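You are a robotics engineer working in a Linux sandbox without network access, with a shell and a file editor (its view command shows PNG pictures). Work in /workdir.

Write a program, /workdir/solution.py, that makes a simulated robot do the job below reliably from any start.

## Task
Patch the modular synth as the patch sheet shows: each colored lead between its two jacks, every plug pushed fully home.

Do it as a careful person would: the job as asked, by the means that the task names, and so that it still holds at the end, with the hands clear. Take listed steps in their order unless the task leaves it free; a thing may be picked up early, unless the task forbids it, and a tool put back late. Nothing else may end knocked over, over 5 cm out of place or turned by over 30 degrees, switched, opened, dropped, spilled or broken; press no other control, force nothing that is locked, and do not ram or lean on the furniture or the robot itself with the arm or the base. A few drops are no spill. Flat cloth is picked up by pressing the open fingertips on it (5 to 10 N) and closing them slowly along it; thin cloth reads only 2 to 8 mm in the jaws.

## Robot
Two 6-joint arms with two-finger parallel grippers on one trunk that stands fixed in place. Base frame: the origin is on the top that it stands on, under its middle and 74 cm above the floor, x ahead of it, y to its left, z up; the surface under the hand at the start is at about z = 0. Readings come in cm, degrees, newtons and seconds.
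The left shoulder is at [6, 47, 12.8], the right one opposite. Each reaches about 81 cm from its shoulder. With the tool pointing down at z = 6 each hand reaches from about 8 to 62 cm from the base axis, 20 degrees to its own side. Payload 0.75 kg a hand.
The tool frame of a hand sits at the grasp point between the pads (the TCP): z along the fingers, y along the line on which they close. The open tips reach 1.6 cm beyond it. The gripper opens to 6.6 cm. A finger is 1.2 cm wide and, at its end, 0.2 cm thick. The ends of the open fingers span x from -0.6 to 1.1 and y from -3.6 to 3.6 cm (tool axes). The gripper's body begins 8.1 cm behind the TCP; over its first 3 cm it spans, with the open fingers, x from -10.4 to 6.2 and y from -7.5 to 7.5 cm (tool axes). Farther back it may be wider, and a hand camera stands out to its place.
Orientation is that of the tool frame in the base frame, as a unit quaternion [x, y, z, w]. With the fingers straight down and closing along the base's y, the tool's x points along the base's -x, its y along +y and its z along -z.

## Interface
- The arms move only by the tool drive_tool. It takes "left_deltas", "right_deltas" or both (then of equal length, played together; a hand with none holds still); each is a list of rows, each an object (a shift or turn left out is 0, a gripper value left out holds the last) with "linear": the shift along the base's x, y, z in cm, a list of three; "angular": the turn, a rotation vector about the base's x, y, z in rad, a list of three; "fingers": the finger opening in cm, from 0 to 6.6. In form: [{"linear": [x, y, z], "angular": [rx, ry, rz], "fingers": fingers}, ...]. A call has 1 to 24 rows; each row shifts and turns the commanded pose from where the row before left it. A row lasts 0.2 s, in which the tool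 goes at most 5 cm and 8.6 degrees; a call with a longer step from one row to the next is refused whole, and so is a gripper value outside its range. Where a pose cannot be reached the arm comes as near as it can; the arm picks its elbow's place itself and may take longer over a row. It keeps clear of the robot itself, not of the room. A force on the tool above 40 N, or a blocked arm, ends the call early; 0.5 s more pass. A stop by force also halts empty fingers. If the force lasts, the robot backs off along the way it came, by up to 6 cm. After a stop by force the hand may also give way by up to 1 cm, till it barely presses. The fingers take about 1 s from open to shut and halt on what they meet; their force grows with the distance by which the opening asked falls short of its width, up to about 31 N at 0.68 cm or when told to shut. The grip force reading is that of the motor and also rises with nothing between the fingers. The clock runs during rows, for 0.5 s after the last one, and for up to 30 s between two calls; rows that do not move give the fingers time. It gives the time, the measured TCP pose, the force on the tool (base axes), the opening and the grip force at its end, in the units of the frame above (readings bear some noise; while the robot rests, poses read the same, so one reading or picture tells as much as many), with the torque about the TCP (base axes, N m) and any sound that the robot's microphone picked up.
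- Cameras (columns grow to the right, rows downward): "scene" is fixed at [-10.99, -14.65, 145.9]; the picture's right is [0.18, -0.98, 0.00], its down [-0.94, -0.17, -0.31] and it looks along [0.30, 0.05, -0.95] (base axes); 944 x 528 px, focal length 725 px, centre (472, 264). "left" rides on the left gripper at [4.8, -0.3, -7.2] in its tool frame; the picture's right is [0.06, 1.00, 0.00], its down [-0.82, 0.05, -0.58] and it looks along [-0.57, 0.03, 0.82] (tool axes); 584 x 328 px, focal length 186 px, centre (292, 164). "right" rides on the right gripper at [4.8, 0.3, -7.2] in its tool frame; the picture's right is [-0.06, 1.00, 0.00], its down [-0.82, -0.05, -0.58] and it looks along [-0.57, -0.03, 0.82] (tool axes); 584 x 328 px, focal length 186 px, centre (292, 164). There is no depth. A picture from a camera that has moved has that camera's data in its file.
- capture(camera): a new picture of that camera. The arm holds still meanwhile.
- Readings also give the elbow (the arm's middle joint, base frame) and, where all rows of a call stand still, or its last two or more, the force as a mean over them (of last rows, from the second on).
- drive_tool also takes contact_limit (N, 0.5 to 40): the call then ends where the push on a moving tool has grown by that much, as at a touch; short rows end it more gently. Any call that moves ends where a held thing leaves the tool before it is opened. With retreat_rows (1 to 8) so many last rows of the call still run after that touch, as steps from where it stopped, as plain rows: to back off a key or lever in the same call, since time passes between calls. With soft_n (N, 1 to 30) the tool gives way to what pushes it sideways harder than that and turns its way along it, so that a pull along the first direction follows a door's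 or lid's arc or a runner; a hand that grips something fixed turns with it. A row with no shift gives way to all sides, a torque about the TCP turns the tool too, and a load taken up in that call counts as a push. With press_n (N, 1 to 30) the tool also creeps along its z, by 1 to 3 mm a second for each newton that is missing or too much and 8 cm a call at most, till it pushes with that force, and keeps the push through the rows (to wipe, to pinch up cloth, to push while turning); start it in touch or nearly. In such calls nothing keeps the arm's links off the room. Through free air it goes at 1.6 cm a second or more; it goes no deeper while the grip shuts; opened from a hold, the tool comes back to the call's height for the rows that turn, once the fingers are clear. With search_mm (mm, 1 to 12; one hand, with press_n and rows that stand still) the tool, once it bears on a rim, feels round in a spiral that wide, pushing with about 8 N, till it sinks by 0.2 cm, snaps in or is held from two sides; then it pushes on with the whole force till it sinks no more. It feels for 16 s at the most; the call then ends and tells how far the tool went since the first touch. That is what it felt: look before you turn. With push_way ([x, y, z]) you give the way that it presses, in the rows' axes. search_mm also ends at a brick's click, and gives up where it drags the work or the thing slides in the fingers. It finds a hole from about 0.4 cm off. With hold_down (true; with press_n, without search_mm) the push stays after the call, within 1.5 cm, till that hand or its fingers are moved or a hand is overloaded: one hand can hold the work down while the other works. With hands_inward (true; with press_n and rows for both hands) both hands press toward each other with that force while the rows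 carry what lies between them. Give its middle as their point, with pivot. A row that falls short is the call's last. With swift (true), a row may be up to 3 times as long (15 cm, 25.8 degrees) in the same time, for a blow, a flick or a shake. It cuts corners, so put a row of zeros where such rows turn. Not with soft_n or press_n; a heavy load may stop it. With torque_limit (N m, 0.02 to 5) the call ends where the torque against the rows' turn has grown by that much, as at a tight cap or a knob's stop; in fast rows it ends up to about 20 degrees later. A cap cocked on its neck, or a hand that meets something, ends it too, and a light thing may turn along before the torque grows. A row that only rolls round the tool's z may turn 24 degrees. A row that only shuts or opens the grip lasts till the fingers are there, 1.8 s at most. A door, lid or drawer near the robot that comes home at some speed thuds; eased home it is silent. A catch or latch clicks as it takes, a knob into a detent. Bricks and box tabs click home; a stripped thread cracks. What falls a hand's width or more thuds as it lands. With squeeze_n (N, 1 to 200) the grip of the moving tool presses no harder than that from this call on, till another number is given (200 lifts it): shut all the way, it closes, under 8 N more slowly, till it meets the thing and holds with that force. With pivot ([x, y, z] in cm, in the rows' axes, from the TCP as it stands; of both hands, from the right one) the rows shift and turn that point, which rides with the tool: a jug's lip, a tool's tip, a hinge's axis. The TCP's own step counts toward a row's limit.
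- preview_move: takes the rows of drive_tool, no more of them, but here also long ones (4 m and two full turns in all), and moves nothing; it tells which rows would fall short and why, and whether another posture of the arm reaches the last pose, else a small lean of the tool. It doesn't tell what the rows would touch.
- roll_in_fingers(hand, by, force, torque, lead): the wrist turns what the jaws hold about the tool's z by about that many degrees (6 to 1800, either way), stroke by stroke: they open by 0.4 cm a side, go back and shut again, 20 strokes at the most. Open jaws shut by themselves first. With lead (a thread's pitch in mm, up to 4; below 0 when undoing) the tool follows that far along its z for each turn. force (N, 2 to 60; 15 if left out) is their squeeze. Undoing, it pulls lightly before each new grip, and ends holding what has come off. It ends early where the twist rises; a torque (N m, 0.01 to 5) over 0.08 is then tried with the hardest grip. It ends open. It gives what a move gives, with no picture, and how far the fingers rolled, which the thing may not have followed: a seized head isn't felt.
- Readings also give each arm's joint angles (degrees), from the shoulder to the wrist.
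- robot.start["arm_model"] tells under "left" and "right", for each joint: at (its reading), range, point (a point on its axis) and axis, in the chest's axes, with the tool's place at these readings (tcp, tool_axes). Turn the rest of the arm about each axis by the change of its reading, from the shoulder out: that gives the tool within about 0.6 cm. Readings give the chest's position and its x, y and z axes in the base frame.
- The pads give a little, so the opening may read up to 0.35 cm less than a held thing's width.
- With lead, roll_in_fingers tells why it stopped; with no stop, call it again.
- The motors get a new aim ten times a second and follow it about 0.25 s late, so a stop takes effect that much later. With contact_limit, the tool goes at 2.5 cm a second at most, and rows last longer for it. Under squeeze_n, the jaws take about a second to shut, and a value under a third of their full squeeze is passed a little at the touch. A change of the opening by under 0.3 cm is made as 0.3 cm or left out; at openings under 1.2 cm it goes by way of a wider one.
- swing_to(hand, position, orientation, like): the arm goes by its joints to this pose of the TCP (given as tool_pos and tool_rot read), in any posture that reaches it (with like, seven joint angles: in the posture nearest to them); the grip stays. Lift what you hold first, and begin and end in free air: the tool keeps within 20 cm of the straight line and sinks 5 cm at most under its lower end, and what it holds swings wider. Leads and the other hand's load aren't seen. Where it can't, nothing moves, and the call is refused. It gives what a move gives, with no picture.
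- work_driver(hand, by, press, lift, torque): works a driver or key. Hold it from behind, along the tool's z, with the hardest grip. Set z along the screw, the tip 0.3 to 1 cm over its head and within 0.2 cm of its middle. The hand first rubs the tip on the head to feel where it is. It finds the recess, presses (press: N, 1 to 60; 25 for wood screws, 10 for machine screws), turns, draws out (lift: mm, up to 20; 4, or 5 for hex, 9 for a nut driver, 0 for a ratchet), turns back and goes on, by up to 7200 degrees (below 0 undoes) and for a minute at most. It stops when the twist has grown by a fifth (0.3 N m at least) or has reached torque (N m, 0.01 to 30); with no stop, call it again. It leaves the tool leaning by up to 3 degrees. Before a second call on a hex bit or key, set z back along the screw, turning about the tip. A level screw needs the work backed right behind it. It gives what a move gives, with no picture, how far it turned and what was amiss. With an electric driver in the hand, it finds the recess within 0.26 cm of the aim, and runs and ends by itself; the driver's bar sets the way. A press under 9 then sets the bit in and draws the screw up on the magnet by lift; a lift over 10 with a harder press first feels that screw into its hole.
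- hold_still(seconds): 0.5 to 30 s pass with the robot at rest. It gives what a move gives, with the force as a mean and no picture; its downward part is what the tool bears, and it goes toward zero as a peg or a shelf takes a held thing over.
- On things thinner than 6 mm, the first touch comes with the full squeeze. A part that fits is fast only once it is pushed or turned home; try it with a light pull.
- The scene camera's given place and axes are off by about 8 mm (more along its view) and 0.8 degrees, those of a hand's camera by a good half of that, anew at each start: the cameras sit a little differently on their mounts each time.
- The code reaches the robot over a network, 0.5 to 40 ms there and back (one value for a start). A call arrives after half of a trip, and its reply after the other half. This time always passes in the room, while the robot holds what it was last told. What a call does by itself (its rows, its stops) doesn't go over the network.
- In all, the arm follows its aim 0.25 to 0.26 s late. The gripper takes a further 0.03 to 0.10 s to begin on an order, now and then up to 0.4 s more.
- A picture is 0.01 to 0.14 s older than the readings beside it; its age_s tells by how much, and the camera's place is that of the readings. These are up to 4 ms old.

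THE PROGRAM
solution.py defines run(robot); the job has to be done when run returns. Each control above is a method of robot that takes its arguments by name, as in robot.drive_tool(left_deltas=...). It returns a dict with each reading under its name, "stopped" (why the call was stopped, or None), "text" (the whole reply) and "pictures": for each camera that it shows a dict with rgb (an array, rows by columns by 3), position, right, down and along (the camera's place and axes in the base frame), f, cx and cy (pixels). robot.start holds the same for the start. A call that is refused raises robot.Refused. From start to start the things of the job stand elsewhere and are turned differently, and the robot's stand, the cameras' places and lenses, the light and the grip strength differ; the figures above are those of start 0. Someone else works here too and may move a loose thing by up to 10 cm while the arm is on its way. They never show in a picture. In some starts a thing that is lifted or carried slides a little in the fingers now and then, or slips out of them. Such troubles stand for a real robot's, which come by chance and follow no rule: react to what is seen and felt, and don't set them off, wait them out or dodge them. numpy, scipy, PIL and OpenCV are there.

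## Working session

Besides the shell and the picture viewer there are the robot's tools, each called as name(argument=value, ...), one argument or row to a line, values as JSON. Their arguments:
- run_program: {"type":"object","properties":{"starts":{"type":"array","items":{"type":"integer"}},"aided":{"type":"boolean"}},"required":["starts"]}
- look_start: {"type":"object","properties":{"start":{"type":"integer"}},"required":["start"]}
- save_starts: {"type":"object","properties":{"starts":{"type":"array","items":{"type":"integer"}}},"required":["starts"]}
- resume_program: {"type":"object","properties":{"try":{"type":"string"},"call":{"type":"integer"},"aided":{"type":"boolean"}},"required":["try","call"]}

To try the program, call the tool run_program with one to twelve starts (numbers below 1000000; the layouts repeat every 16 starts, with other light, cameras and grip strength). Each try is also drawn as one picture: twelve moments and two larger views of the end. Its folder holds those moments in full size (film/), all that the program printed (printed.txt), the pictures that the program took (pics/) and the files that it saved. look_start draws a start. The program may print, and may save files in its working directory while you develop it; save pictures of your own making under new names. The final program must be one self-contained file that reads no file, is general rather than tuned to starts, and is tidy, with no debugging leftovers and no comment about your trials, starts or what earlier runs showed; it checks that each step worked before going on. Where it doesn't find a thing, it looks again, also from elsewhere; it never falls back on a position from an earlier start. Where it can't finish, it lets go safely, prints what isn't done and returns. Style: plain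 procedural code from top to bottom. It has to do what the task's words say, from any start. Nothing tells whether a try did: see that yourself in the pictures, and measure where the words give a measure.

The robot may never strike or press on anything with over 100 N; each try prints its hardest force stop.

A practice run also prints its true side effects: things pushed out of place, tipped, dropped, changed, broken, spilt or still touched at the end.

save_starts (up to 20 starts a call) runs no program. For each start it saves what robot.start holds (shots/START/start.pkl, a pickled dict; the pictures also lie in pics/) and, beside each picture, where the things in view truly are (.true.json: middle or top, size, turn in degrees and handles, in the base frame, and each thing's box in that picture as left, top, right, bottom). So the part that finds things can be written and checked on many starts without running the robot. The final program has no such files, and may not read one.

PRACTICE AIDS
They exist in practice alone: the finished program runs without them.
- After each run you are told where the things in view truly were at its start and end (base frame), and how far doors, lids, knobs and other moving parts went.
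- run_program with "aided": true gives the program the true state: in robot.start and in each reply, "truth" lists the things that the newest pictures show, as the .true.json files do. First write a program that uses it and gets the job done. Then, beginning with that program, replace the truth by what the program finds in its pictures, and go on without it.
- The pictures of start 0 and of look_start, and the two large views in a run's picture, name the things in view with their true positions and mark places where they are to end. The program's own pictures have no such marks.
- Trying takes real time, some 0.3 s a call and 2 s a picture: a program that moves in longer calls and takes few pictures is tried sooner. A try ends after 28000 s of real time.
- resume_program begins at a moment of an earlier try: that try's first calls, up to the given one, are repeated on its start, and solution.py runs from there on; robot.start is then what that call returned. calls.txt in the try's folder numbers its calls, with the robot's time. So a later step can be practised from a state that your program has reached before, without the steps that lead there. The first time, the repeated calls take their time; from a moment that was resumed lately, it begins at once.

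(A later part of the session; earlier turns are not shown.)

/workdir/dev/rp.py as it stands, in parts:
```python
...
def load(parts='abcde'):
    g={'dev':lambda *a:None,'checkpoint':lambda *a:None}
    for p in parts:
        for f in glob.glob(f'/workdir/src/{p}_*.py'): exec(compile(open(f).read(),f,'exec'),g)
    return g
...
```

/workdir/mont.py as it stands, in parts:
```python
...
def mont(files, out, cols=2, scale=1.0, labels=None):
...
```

View /workdir/start0/pics/000_scene.png

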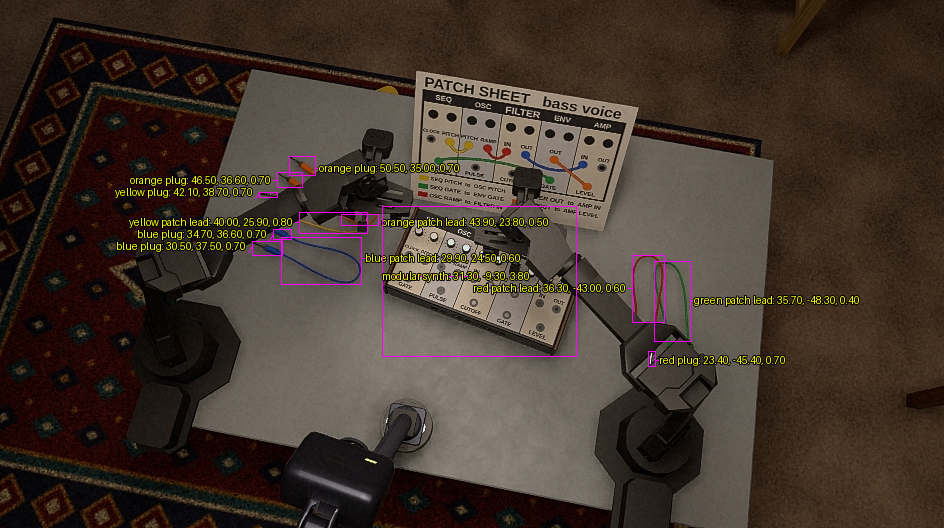

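```bash
cd /workdir && ls runs; ls runs/013_start0/pics runs/015_start0/pics; cat runs/013_start0/dev.txt | cut -c1-220; cat mont.py; python3 mont.py v/m.png 3 1.0 $(ls runs/013_start0/pics/*left.png | sed -n 10,21p)
```

```text
002_start1
003_start0
004_start0
005_start0
006_start0
007_start0
008_start0
009_start0
010_start1
010_start3
010_start5
010_start6
011_start2
011_start9
012_start0
012_start14
012_start3
012_start5
013_start0
013_start3
014_start0
015_start0
runs/013_start0/pics:
000_left.json
000_left.png
000_right.json
000_right.png
000_scene.json
000_scene.png
003_left.json
003_left.png
006_left.json
006_left.png
008_left.json
008_left.png
010_left.json
010_left.png
013_left.json
013_left.png
015_left.json
015_left.png
019_right.json
019_right.png
022_right.json
022_right.png
024_right.json
024_right.png
026_right.json
026_right.png
029_right.json
029_right.png
031_right.json
031_right.png
033_right.json
033_right.png
036_right.json
036_right.png
038_scene.json
038_scene.png
040_left.json
040_left.png
043_left.json
043_left.png
047_left.json
047_left.png
048_scene.json
048_scene.png
052_left.json
052_left.png
054_left.json
054_left.png
057_left.json
057_left.png
064_left.json
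064_left.png
067_left.json
067_left.png
072_left.json
072_left.png
075_left.json
075_left.png
081_left.json
081_left.png
086_left.json
086_left.png
087_scene.json
087_scene.png
089_left.json
089_left.png
092_left.json
092_left.png
096_left.json
096_left.png
099_left.json
099_left.png
101_left.json
101_left.png
106_left.json
106_left.png
112_left.json
112_left.png
115_left.json
115_left.png
122_left.json
122_left.png
124_left.json
124_left.png
129_left.json
129_left.png
134_left.json
134_left.png
135_scene.json
135_scene.png
139_right.json
139_right.png
141_right.json
141_right.png
145_right.json
145_right.png
146_scene.json
146_scene.png
149_right.json
149_right.png
152_right.json
152_right.png
155_right.json
155_right.png
160_right.json
160_right.png
163_right.json
163_right.png
168_right.json
168_right.png
170_right.json
170_right.png
174_right.json
174_right.png
179_right.json
179_right.png
180_scene.json
180_scene.png

runs/015_start0/pics:
040_scene.json
040_scene.png
042_left.json
042_left.png
045_left.json
045_left.png
049_left.json
049_left.png
053_scene.json
053_scene.png
055_scene.json
055_scene.png
057_scene.json
057_scene.png
059_scene.json
059_scene.png
061_scene.json
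061_scene.png
063_scene.json
063_scene.png
065_scene.json
065_scene.png
067_scene.json
067_scene.png
071_right.json
071_right.png
073_right.json
073_right.png
074_scene.json
074_scene.png
076_right.json
076_right.png
077_scene.json
077_scene.png
079_right.json
079_right.png
080_scene.json
080_scene.png
082_right.json
082_right.png
083_scene.json
083_scene.png
085_right.json
085_right.png
086_scene.json
086_scene.png
088_right.json
088_right.png
089_scene.json
089_scene.png
090_left.json
090_left.png
[13 17s] tip left -1 [223.71 124.22] [223.46 122.47]
[13 17s] tip left 1 [356.75 131.3 ] [357.  131.8]
[30 42s] tip right -1 [229.7  132.21] [228.45 132.71]
[30 42s] tip right 1 [360.82 124.25] [362.07 124.75]
[31 45s] == checkpoint FILTER OUT
[32 45s] free (([30.36 37.85  0.7 ] [ 0.2   0.98 -0.  ]) ([34.58 36.99  0.7 ] [ 0.27  0.96 -0.  ]))
[32 45s] option left (0.00 35 0 0) (0.00 -24.38)
[32 45s] option right None None
[32 45s] pick left blue ([30.36 37.85  0.7 ] [ 0.2   0.98 -0.  ]) (0.00 35 0 0)
[37 52s] down [ 0.01 -0.01 -0.04] (0.90 -0.50 1.60)
[38 54s] gripped 1.24
[40 55s] via None
[44 61s] track True
[46 63s] track True
[48 65s] over 0.10 ([ 1.61 -0.02  2.2 ] [ 0.85 -0.05  0.53]) 32.13
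[49 65s] track True
[53 68s] over 0.11 ([ 1.74 -0.01  2.16] [ 0.87 -0.1   0.48]) 28.80
[54 70s] tip [-0.04 -0.13 -0.12] (-1.90 -0.90 5.00)
[56 70s]    >> ['the left tool went since the first touch: [-0.33, 0.13, -0.7]', 'stopped in row 3 (left hand): it sank and bears again, or is held from two sides; the commanded pose is now the measured one']
[56 74s] searched [-0.29 -0.15 -0.9 ]
[56 74s] tip [-0.29 -0.15 -0.9 ] (1.90 -0.20 0.00)
[57 74s] true [-0.33 -0.09  2.3 ]
[64 79s] closed 0.47 [0.22 0.01 5.89]
[65 80s] push 4 [0.11 0.14 5.17] (-0.60 1.80 4.40) 0.47
[66 81s] push 10 [-0.02  0.13  4.45] (0.40 -3.10 9.30) 0.48
[67 82s] push 14 [0.07 0.12 4.21] (0.30 -2.00 16.70) 0.48
[68 83s] push 18 [-0.01  0.1   3.83] (0.10 -2.70 17.60) 0.48
[69 83s]    >> ['heard: snap']
[69 84s] push 22 [-0.11  0.18  3.12] (0.70 -3.50 23.00) 0.49
[70 84s] true True [-0.01  0.01  0.  ]
[74 88s] == checkpoint AMP IN
[75 88s] free (([37.08 16.21  1.65] [-0.39  0.77 -0.5 ]))
[75 88s] option left (0.00 35 0 0) (10.92 -54.43)
[75 88s] option right None None
[75 88s] pick left blue ([37.08 16.21  1.65] [-0.39  0.77 -0.5 ]) (0.00 35 0 0)
[80 95s] down [-0.1  -0.01 -0.07] (-0.30 0.60 1.70)
[81 96s] gripped 1.24
[85 103s] track True
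[87 105s] track True
[91 109s] over 0.14 ([ 1.78 -0.17  2.35] [ 0.78 -0.6   0.2 ]) 11.81
[92 109s] track True
[95 111s]    >> ['stops so far: 1, the hardest at 41 N', 'stopped in row 1 (left hand): the force on the tool passed its limit at 41 N (the readings are from after the stop); the commanded pose is now the measured one']
[95 112s] over 3.61 ([ 1.8  -0.14  2.39] [ 0.45 -0.83 -0.33]) -19.49
[96 112s]    >> ['stops so far: 1, the hardest at 41 N']
[96 115s] tip [-1.08 -0.7   4.18] (-4.30 6.90 17.20)
[98 115s]    >> ['the left tool went since the first touch: [-0.65, -0.27, -0.19]', 'stops so far: 1, the hardest at 41 N']
[98 132s] searched [-1.93 -1.15  3.89]
[98 132s] tip [-1.93 -1.15  3.89] (-1.10 -11.90 8.50)
[99 132s] true [-2.08 -0.95  7.08]
[100 132s]    >> ['stops so far: 1, the hardest at 41 N']
[101 133s]    >> ['stops so far: 1, the hardest at 41 N']
[102 137s]    >> ['stops so far: 1, the hardest at 41 N']
[103 138s]    >> ['stops so far: 1, the hardest at 41 N']
[104 138s]    >> ['stops so far: 1, the hardest at 41 N']
[106 139s]    >> ['stops so far: 1, the hardest at 41 N']
[107 141s] closed 0.27 [-0.37 -0.41 10.99]
[108 141s]    >> ['stops so far: 1, the hardest at 41 N']
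[108 142s] push 4 [-0.54 -0.03  8.77] (1.30 -3.90 1.80) 0.52
[109 142s]    >> ['stops so far: 1, the hardest at 41 N']
[109 143s] push 10 [-0.76  0.33  5.52] (0.30 1.90 2.50) 0.52
[110 143s]    >> ['stops so far: 1, the hardest at 41 N']
[110 144s] push 14 [0.44 0.25 4.83] (4.30 -7.50 14.30) 0.58
[111 144s]    >> ['stops so far: 1, the hardest at 41 N']
[111 146s] push 18 [0.   1.21 0.24] (1.60 1.80 7.20) 0.59
[112 146s] true False [-2.9   5.21  0.7 ]
[113 146s]    >> ['stops so far: 1, the hardest at 41 N']
[114 147s]    >> ['stops so far: 1, the hardest at 41 N']
[115 148s]    >> ['stops so far: 1, the hardest at 41 N']
[116 150s] == checkpoint OSC RAMP
[117 150s] free (([ 24.02 -45.18   0.7 ] [-1.   -0.01 -0.  ]) ([ 23.97 -40.36   0.7 ] [-0.99  0.15 -0.  ]))
[117 150s] option left None None
[117 150s] option right (0.00 35 0 0) (0.00 5.60)
[118 150s]    >> ['stops so far: 1, the hardest at 41 N']
[118 155s] pick right red ([ 23.97 -40.36   0.7 ] [-0.99  0.15 -0.  ]) (0.00 35 0 0)
[119 155s]    >> ['stops so far: 1, the hardest at 41 N']
[121 158s]    >> ['stops so far: 1, the hardest at 41 N']
[123 160s]    >> ['stops so far: 1, the hardest at 41 N']
[123 161s] down [-0.01  0.04  0.02] (0.60 0.70 2.40)
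[124 161s]    >> ['stops so far: 1, the hardest at 41 N']
[124 162s] gripped 1.24
[125 162s]    >> ['stops so far: 1, the hardest at 41 N']
[126 164s] via None
[128 164s]    >> ['stops so far: 1, the hardest at 41 N']
[129 169s]    >> ['stops so far: 1, the hardest at 41 N']
[130 171s] track True
[131 171s]    >> ['stops so far: 1, the hardest at 41 N']
[132 173s] track True
[133 173s]    >> ['stops so far: 1, the hardest at 41 N']
[134 174s]    >> ['stops so far: 1, the hardest at 41 N']
[134 175s] over 0.02 ([1.34 0.08 1.94] [ 0.85 -0.02  0.52]) 31.32
[135 175s] track True
[136 175s]    >> ['stops so far: 1, the hardest at 41 N']
[137 176s]    >> ['stops so far: 1, the hardest at 41 N']
[138 176s]    >> ['stops so far: 1, the hardest at 41 N']
[138 177s] over 0.10 ([ 1.43 -0.01  1.96] [ 0.86 -0.03  0.5 ]) 30.19
[139 177s]    >> ['stops so far: 1, the hardest at 41 N']
[139 179s] tip [ 0.16 -0.1  -0.17] (-3.10 -1.60 6.20)
[141 179s]    >> ['the right tool went since the first touch: [-0.12, -0.03, -1.63]', 'stops so far: 1, the hardest at 41 N', 'stopped in row 3 (right hand): it sank and bears again, or is held from two sides; the comman
[141 183s] searched [ 0.27 -0.02 -1.78]
[141 183s] tip [ 0.27 -0.02 -1.78] (0.20 -1.20 0.30)
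[142 183s] true [-0.03 -0.08  1.3 ]
[143 183s]    >> ['stops so far: 1, the hardest at 41 N']
[144 184s]    >> ['stops so far: 1, the hardest at 41 N']
[145 186s]    >> ['stops so far: 1, the hardest at 41 N']
[146 187s]    >> ['stops so far: 1, the hardest at 41 N']
[148 188s]    >> ['stops so far: 1, the hardest at 41 N']
[149 189s] closed 0.48 [ 0.2  -0.07  4.88]
[150 189s]    >> ['stops so far: 1, the hardest at 41 N']
[150 190s] push 4 [ 0.28 -0.1   4.4 ] (0.10 -1.20 8.60) 0.49
[151 190s]    >> ['stops so far: 1, the hardest at 41 N']
[151 191s] push 10 [ 0.25 -0.08  4.28] (0.20 -0.10 14.70) 0.49
[152 191s]    >> ['heard: snap', 'stops so far: 1, the hardest at 41 N']
[152 192s] push 14 [ 0.14 -0.14  3.36] (1.00 2.90 13.40) 0.49
[153 192s] true True [-0.03  0.02  0.1 ]
[154 192s]    >> ['stops so far: 1, the hardest at 41 N']
[155 192s]    >> ['stops so far: 1, the hardest at 41 N']
[156 193s]    >> ['stops so far: 1, the hardest at 41 N']
[157 195s] == checkpoint FILTER IN
[158 195s] free (([ 43.14 -15.     0.69] [ 0.46 -0.88 -0.14]))
[158 195s] option left None None
[158 195s] option right None None
import cv2, numpy as np, sys
def mont(files, out, cols=2, scale=1.0, labels=None):
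    ims=[cv2.imread(f) if isinstance(f,str) else f for f in files]
    ims=[cv2.resize(i,None,fx=scale,fy=scale,interpolation=cv2.INTER_AREA if scale<1 else cv2.INTER_CUBIC) for i in ims]
    h=max(i.shape[0] for i in ims); w=max(i.shape[1] for i in ims)
    rows=(len(ims)+cols-1)//cols
    M=np.zeros((h*rows,w*cols,3),np.uint8)
    for k,i in enumerate(ims):
        i=i.copy()
        lab=labels[k] if labels else (files[k].split('/')[-1] if isinstance(files[k],str) else str(k))
        cv2.putText(i,lab,(4,14),cv2.FONT_HERSHEY_SIMPLEX,0.45,(0,255,255),1)
        M[(k//cols)*h:(k//cols)*h+i.shape[0],(k%cols)*w:(k%cols)*w+i.shape[1]]=i
    cv2.imwrite(out,M)
if __name__=='__main__':
    mont(sys.argv[4:],sys.argv[1],int(sys.argv[2]),float(sys.argv[3]))
```

View /workdir/v/m.png

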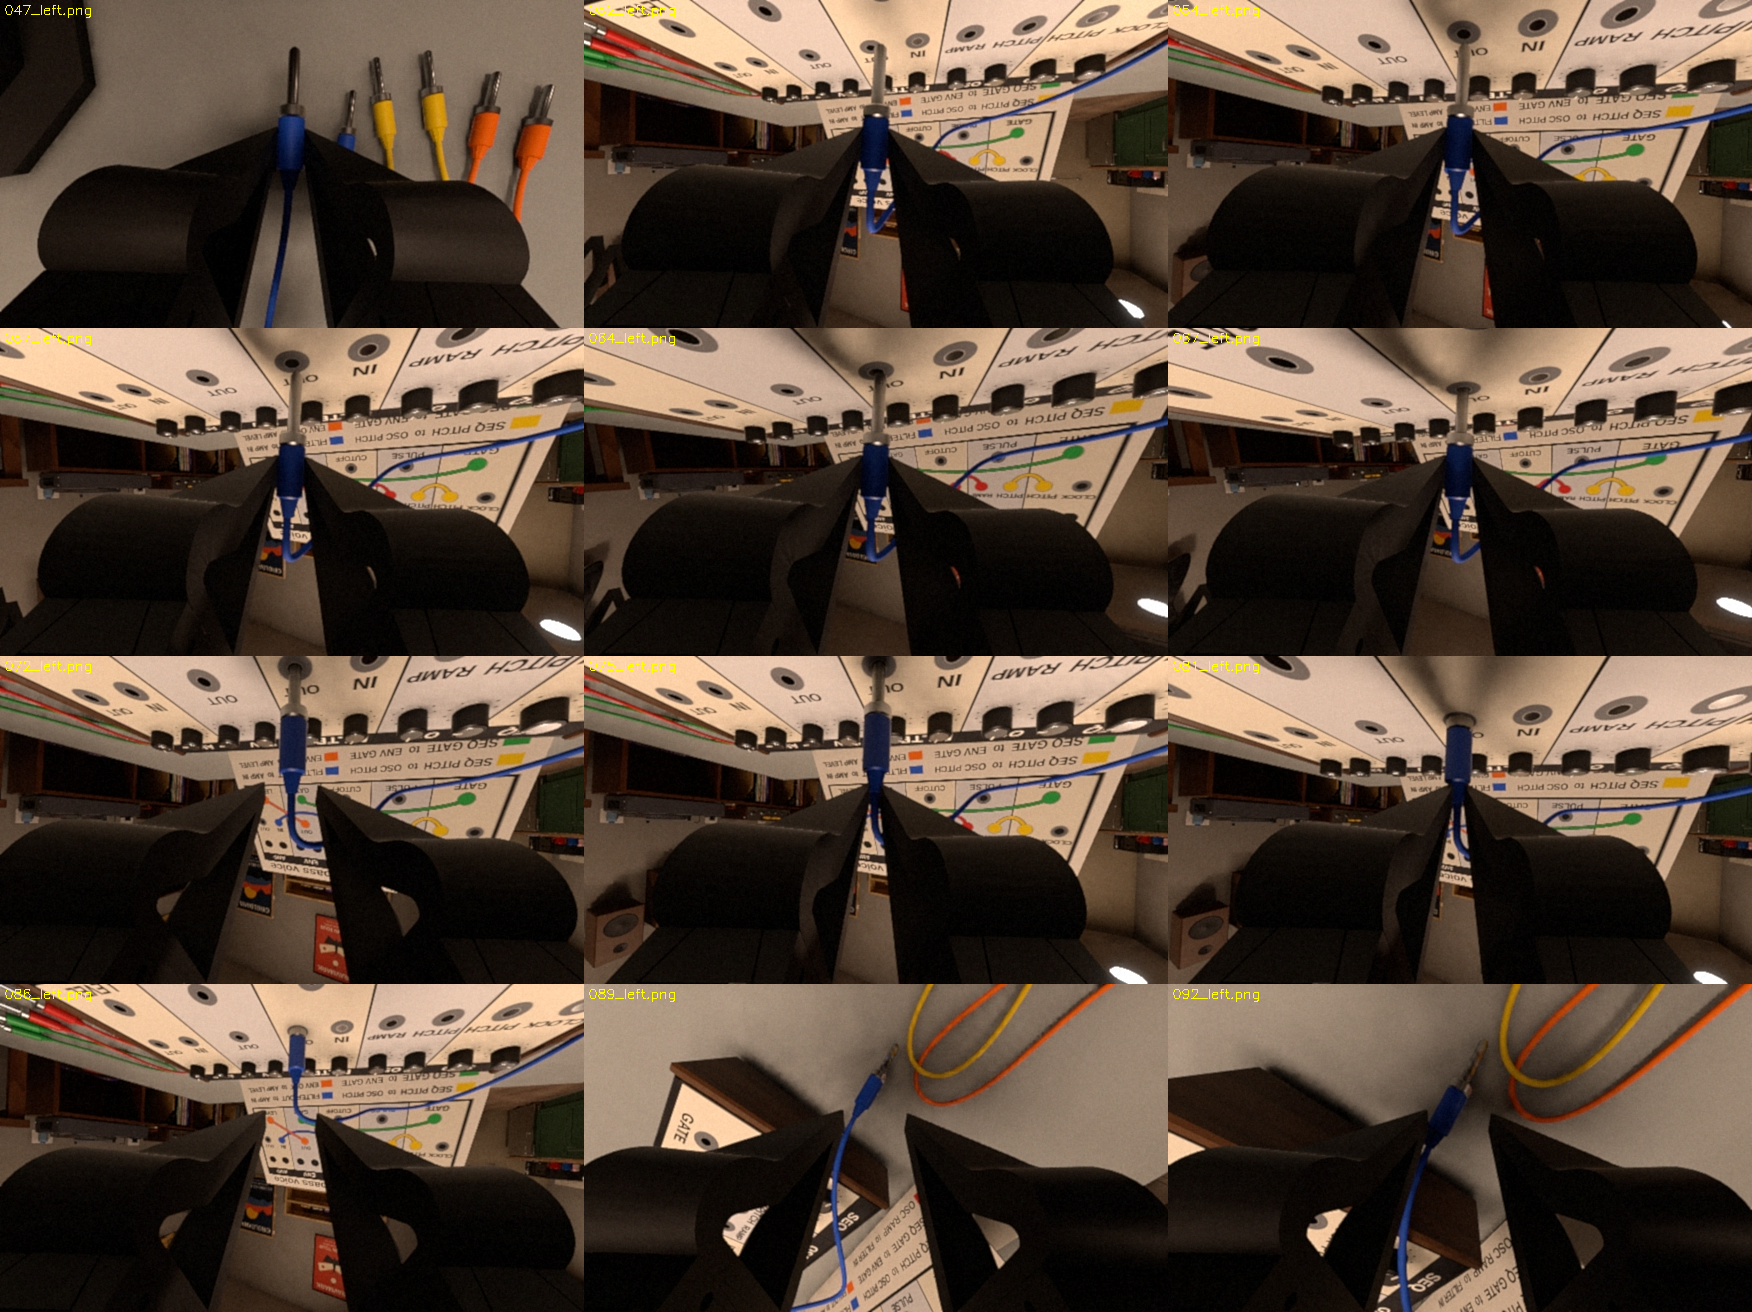

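```bash
cd /workdir && python3 mont.py v/m2.png 3 1.0 runs/015_start0/pics/{042,045,049,090}_left.png runs/015_start0/pics/{071,073,076,079,082}_right.png
```

```text
(no output)
```

View /workdir/v/m2.png

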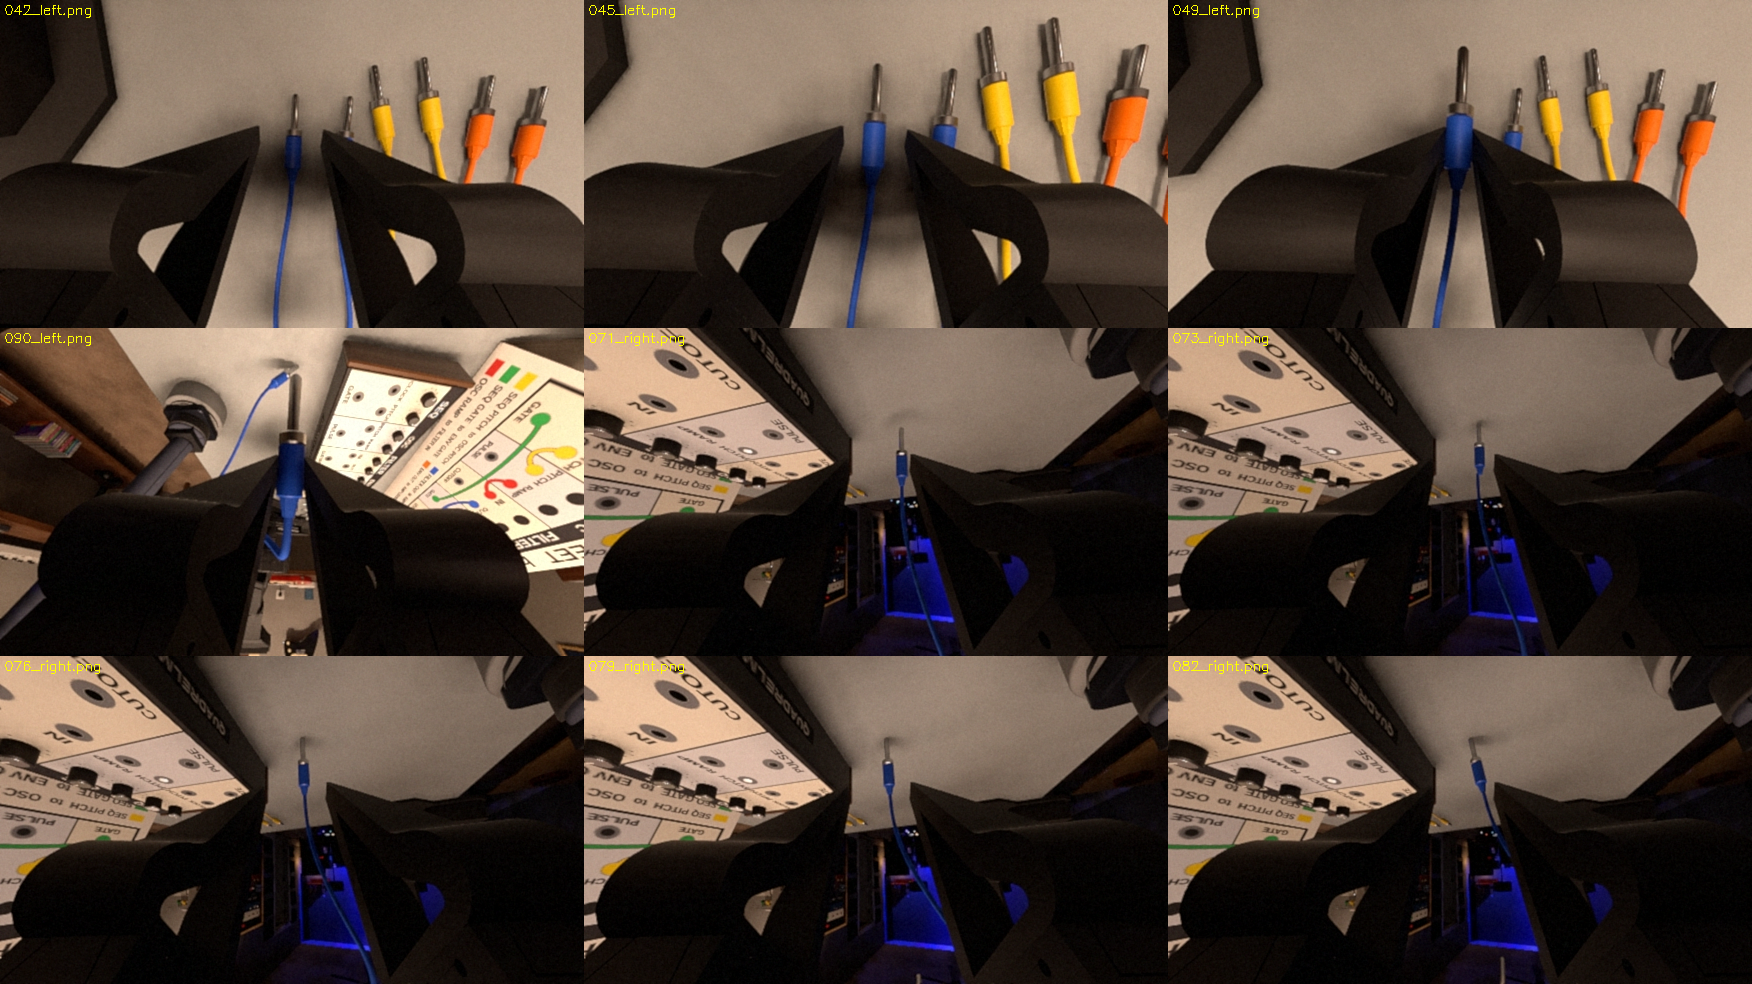

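```bash
cd /workdir && cat > t11.py <<'E'
import cv2,numpy as np
from mont import mont
fs=[('013_start0','047_left'),('013_start0','052_left'),('013_start0','057_left'),('013_start0','072_left'),('013_start0','145_right'),('013_start0','149_right'),('013_start0','155_right'),('015_start0','090_left'),('015_start0','045_left'),('013_start0','081_left')]
ims=[]
for r,f in fs:
    i=cv2.imread(f'runs/{r}/pics/{f}.png')[20:200,252:332]
    i=(255*(i/255.)**.7).astype('u1')
    ims.append(i)
mont(ims,'v/m.png',5,4.0)
E
python3 t11.py
```

```text
(no output)
```

View /workdir/v/m.png

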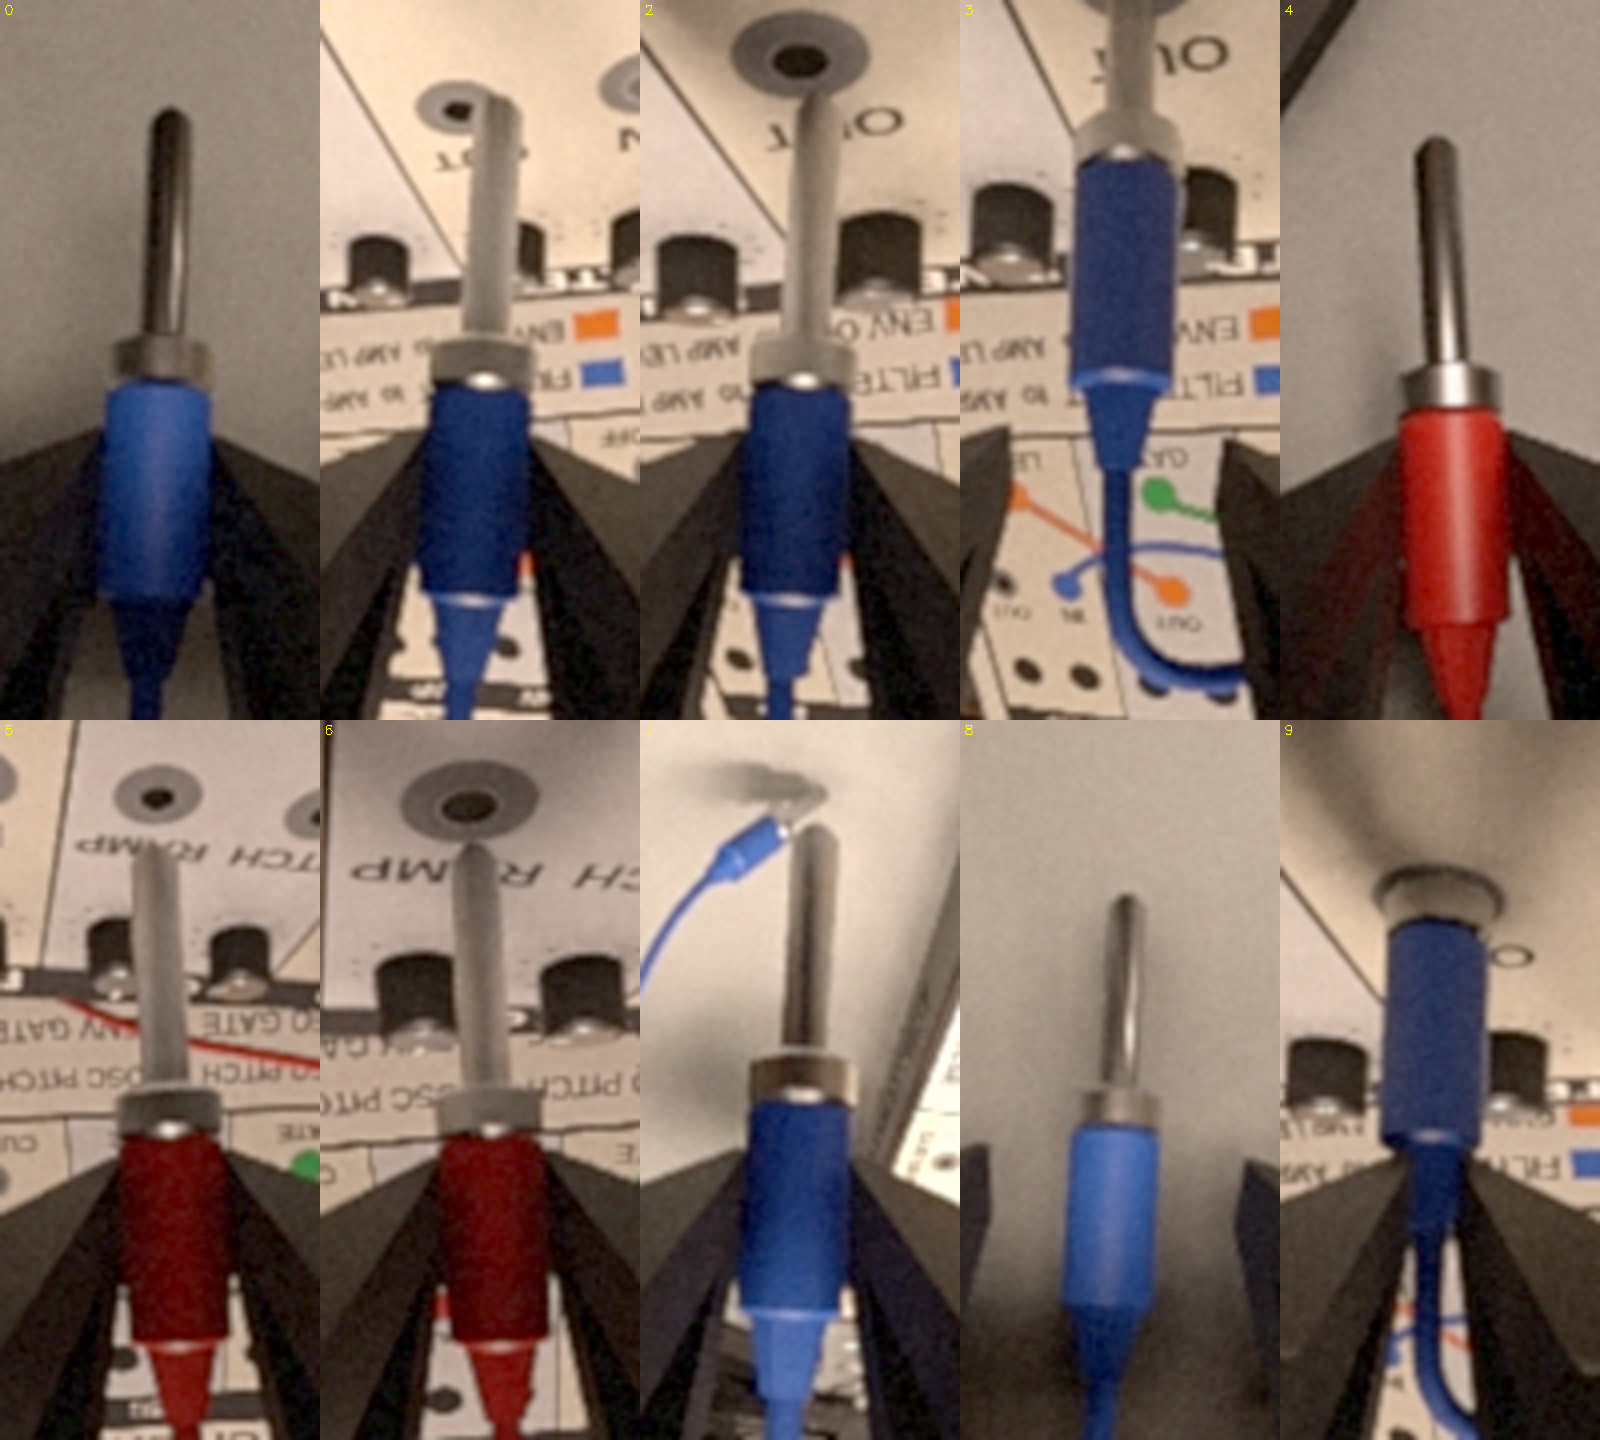

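```bash
cd /workdir && ls shots/0 shots/0/pics; python3 - <<'E'
import json
T=json.load(open('/workdir/shots/0/pics/000_left.true.json'))
print(str(T)[:1500])
E
cat > t12.py <<'E'
import cv2,numpy as np,json,glob
from mont import mont
ims=[]
for k in range(16):
    for h in ('left','right'):
        ims.append(cv2.imread(glob.glob(f'shots/{k}/pics/*_{h}.png')[0])[:200])
mont(ims,'v/m.png',4,.8)
E
python3 t12.py
```

```text
shots/0:
pics
start.pkl

shots/0/pics:
000_left.json
000_left.png
000_left.true.json
000_right.json
000_right.png
000_right.true.json
000_scene.json
000_scene.png
000_scene.true.json
{'time_s': 0.0, 'things': [{'name': 'yellow patch lead', 'centre': [40.0, 25.9, 0.8], 'corners': [[42.0, 34.8, 0.7], [38.0, 34.8, 0.7], [38.2, 18.7, 0.4], [41.8, 18.5, 1.0]], 'top_z': 1.2, 'box': [320, 103, 423, 142]}, {'name': 'yellow plug', 'centre': [38.0, 38.7, 0.7], 'size': [1.4, 1.4, 6.2], 'yaw': -180.0, 'tilt': 90, 'foot_top_z': [-0.3, 1.7], 'box': [422, 110, 463, 120]}, {'name': 'yellow plug', 'centre': [42.1, 38.7, 0.7], 'size': [1.4, 1.4, 6.2], 'yaw': 179.0, 'tilt': 90, 'foot_top_z': [-0.3, 1.7], 'box': [412, 133, 450, 142]}, {'name': 'green patch lead', 'centre': [35.7, -48.3, 0.4], 'corners': [[42.1, -44.4, 0.4], [26.5, -48.7, 0.7], [27.5, -52.6, 0.7], [43.2, -47.8, 0.2]], 'top_z': 0.7}, {'name': 'green plug', 'centre': [23.8, -53.6, 0.7], 'size': [1.4, 1.4, 6.2], 'yaw': -75.0, 'tilt': 90, 'foot_top_z': [-0.2, 1.5]}, {'name': 'green plug', 'centre': [22.7, -49.7, 0.7], 'size': [1.4, 1.4, 6.2], 'yaw': -74.0, 'tilt': 90, 'foot_top_z': [-0.2, 1.5]}, {'name': 'red patch lead', 'centre': [36.3, -43.0, 0.6], 'corners': [[43.3, -40.7, 0.3], [27.3, -41.2, 0.7], [27.3, -45.3, 0.7], [43.5, -44.4, 0.7]], 'top_z': 1.0}, {'name': 'red plug', 'centre': [23.4, -45.4, 0.7], 'size':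 [1.4, 1.4, 6.2], 'yaw': -90.0, 'tilt': 90, 'foot_top_z': [-0.3, 1.7]}, {'name': 'red plug', 'centre': [23.4, -40.6, 0.7], 'size': [1.4, 1.4, 6.2], 'yaw': -99.0, 'tilt': 90, 'foot_top_z': [-0.2, 1.5]}, {'name': 'blue patch lead', 'centre': [29.9, 24.5, 0.6], 'corners': [[29.7, 33.7, 0.7], [27.0, 17.5, 0
```

View /workdir/v/m.png

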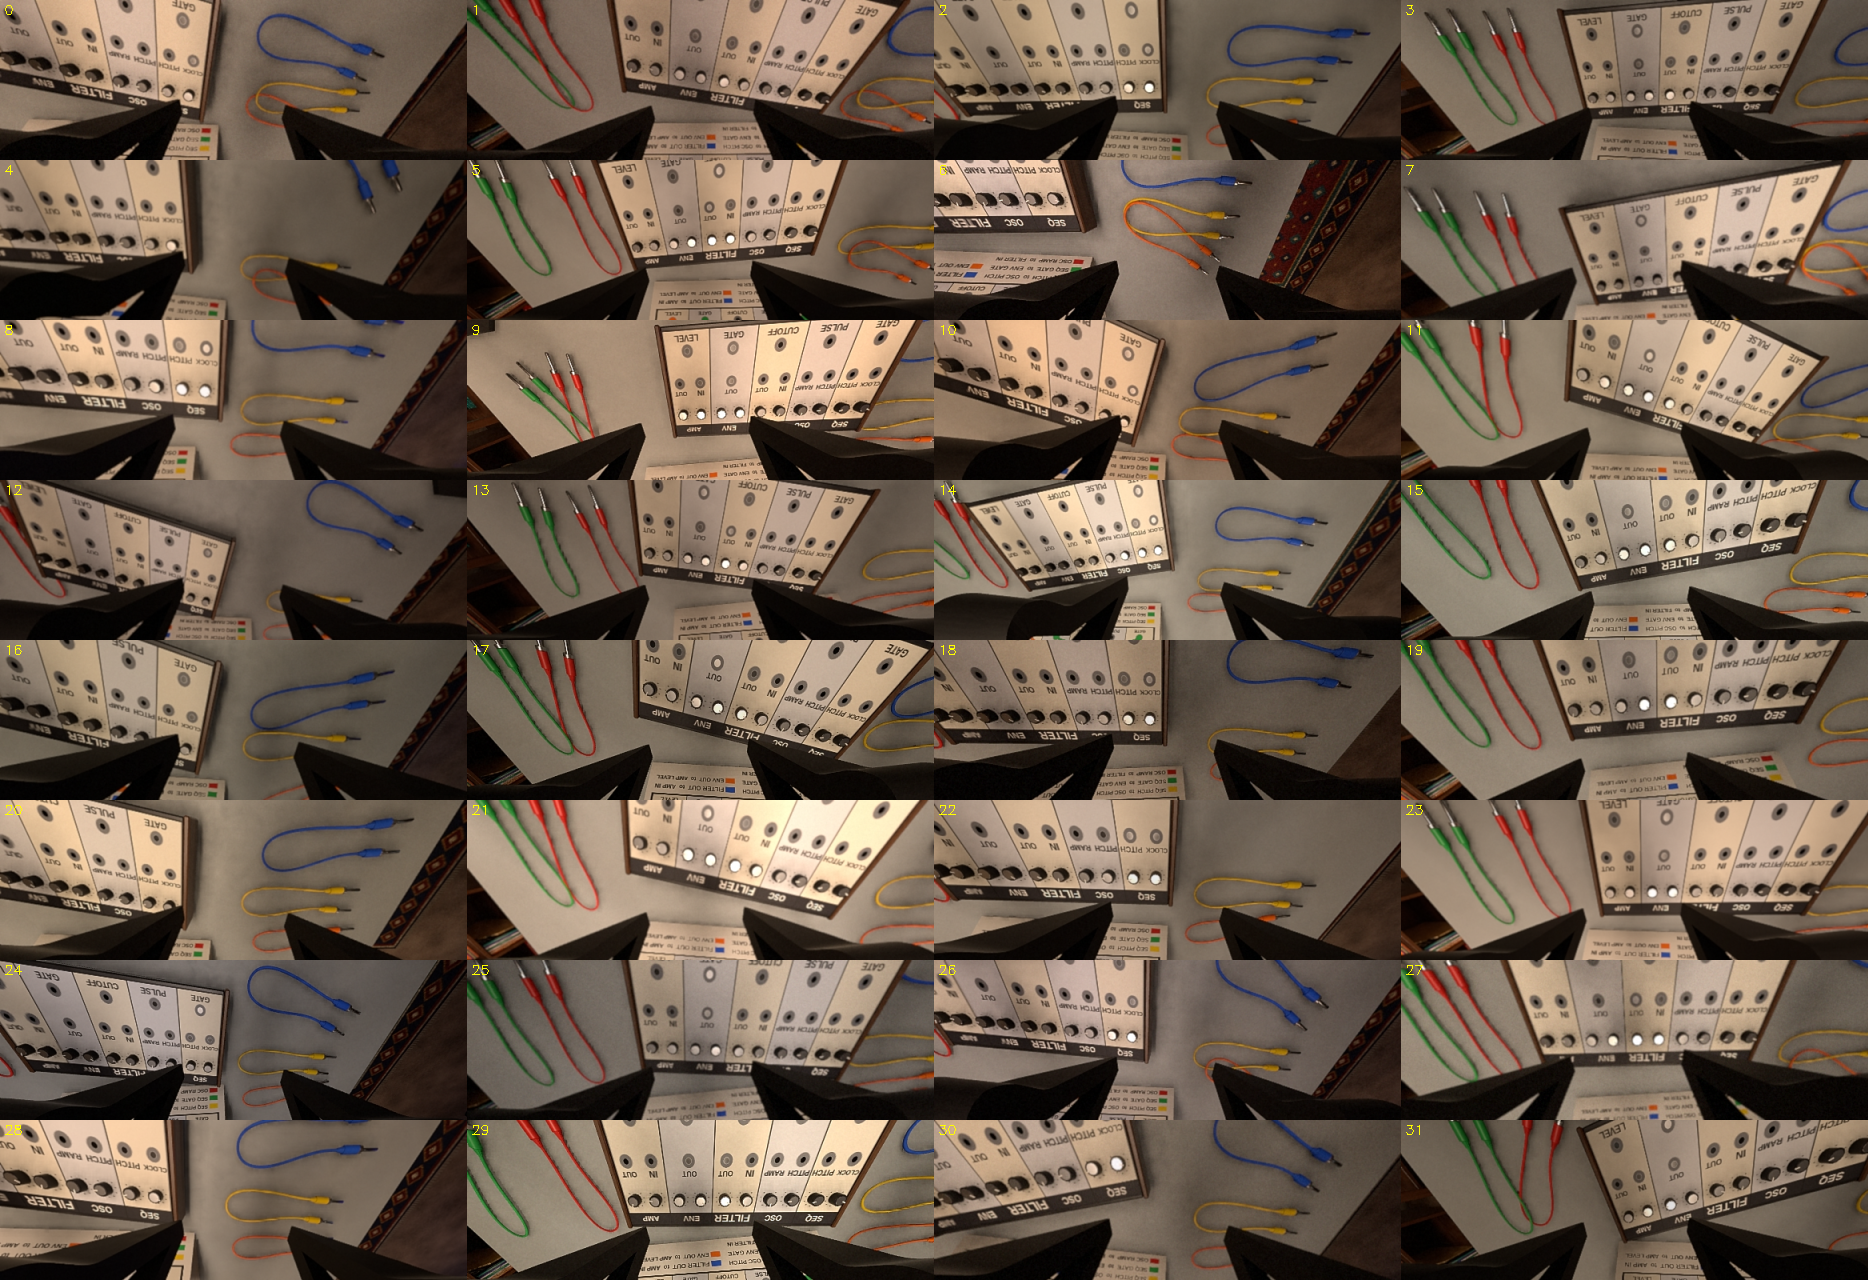

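```bash
cd /workdir && cat > t12.py <<'E'
import cv2,numpy as np,json,glob
np.set_printoptions(precision=2,suppress=True,linewidth=200)
res={}
for k in range(16):
    for h in ('left','right'):
        f=glob.glob(f'shots/{k}/pics/*_{h}.png')[0]
        rgb=cv2.imread(f)[...,::-1].astype('f4')
        hsv=cv2.cvtColor(rgb,cv2.COLOR_RGB2HSV)
        m=(hsv[...,2]>70)&(hsv[...,2]<245)&(hsv[...,1]<.45)
        w=np.median(rgb[m]/rgb[m][:,1:2],axis=0).astype('f4')
        hsv=cv2.cvtColor(cv2.GaussianBlur(rgb/w,(0,0),.6),cv2.COLOR_RGB2HSV)
        for t in json.load(open(f[:-4]+'.true.json'))['things']:
            if t['name'].endswith('plug') and 'box' in t:
                l,tp,r,b=t['box']; p=hsv[max(tp,0):b,max(l,0):r].reshape(-1,3)
                if len(p)<50: continue
                c=p[:,1]*p[:,2]; p=p[c>.6*c.max()]
                if len(p)>40 and np.median(p[:,1])>.5:
                    hh=(p[:,0]+60)%360-60
                    res.setdefault(t['name'],[]).append((np.median(hh),np.median(p[:,1]),np.median(p[:,2]),np.percentile(hh,5),np.percentile(hh,95),np.percentile(p[:,1],10)))
        if h=='left': print(k,w,end=' ')
print()
for n,v in res.items(): print(n,len(v)); print(np.percentile(v,[0,10,50,90,100],axis=0))
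E
python3 t12.py
```

```text
0 [1.18 1.   0.85] 1 [1.14 1.   0.83] 2 [1.16 1.   0.84] 3 [1.16 1.   0.88] 4 [1.16 1.   0.85] 5 [1.22 1.   0.81] 6 [1.15 1.   0.87] 7 [1.11 1.   0.87] 8 [1.11 1.   0.85] 9 [1.16 1.   0.84] 10 [1.14 1.   0.84] 11 [1.14 1.   0.86] 12 [1.09 1.   0.94] 13 [1.14 1.   0.91] 14 [1.15 1.   0.85] 15 [1.15 1.   0.86] 
yellow plug 33
[[ 47.04   0.81 116.74  45.12  48.05   0.62]
 [ 47.71   0.86 122.09  46.16  48.54   0.69]
 [ 48.18   0.87 135.7   46.8   49.16   0.72]
 [ 48.68   0.91 149.62  47.35  49.65   0.77]
 [ 49.12   0.91 178.3   47.8   49.95   0.78]]
blue plug 29
[[223.47   0.74  95.48 222.63 225.43   0.61]
 [223.88   0.76 104.87 222.93 226.02   0.68]
 [224.65   0.8  117.27 223.28 226.85   0.73]
 [225.26   0.83 130.46 224.17 227.46   0.77]
 [225.65   0.85 149.58 224.44 241.66   0.81]]
green plug 28
[[128.7    0.54  78.63 124.5  130.74   0.46]
 [128.91   0.58  80.78 125.12 131.42   0.47]
 [129.81   0.62  97.3  125.98 132.21   0.49]
 [130.75   0.69 125.29 127.38 133.32   0.53]
 [131.06   0.71 137.91 128.63 134.33   0.61]]
red plug 35
[[  1.99   0.71 101.24   0.23   3.39   0.57]
 [  2.61   0.74 110.56   0.57   3.98   0.58]
 [  3.23   0.78 131.76   1.13   4.43   0.6 ]
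 [  3.74   0.83 155.84   1.68   5.12   0.63]
 [  3.84   0.85 179.     1.82   5.99   0.65]]
orange plug 16
[[ 13.44   0.61  61.24  11.75  15.96   0.52]
 [ 20.65   0.82 114.79  18.01  22.24   0.67]
 [ 22.28   0.88 140.07  20.1   24.11   0.74]
 [ 23.37   0.9  170.76  21.2   25.08   0.77]
 [ 23.75   0.9  175.04  21.25  25.34   0.79]]
```

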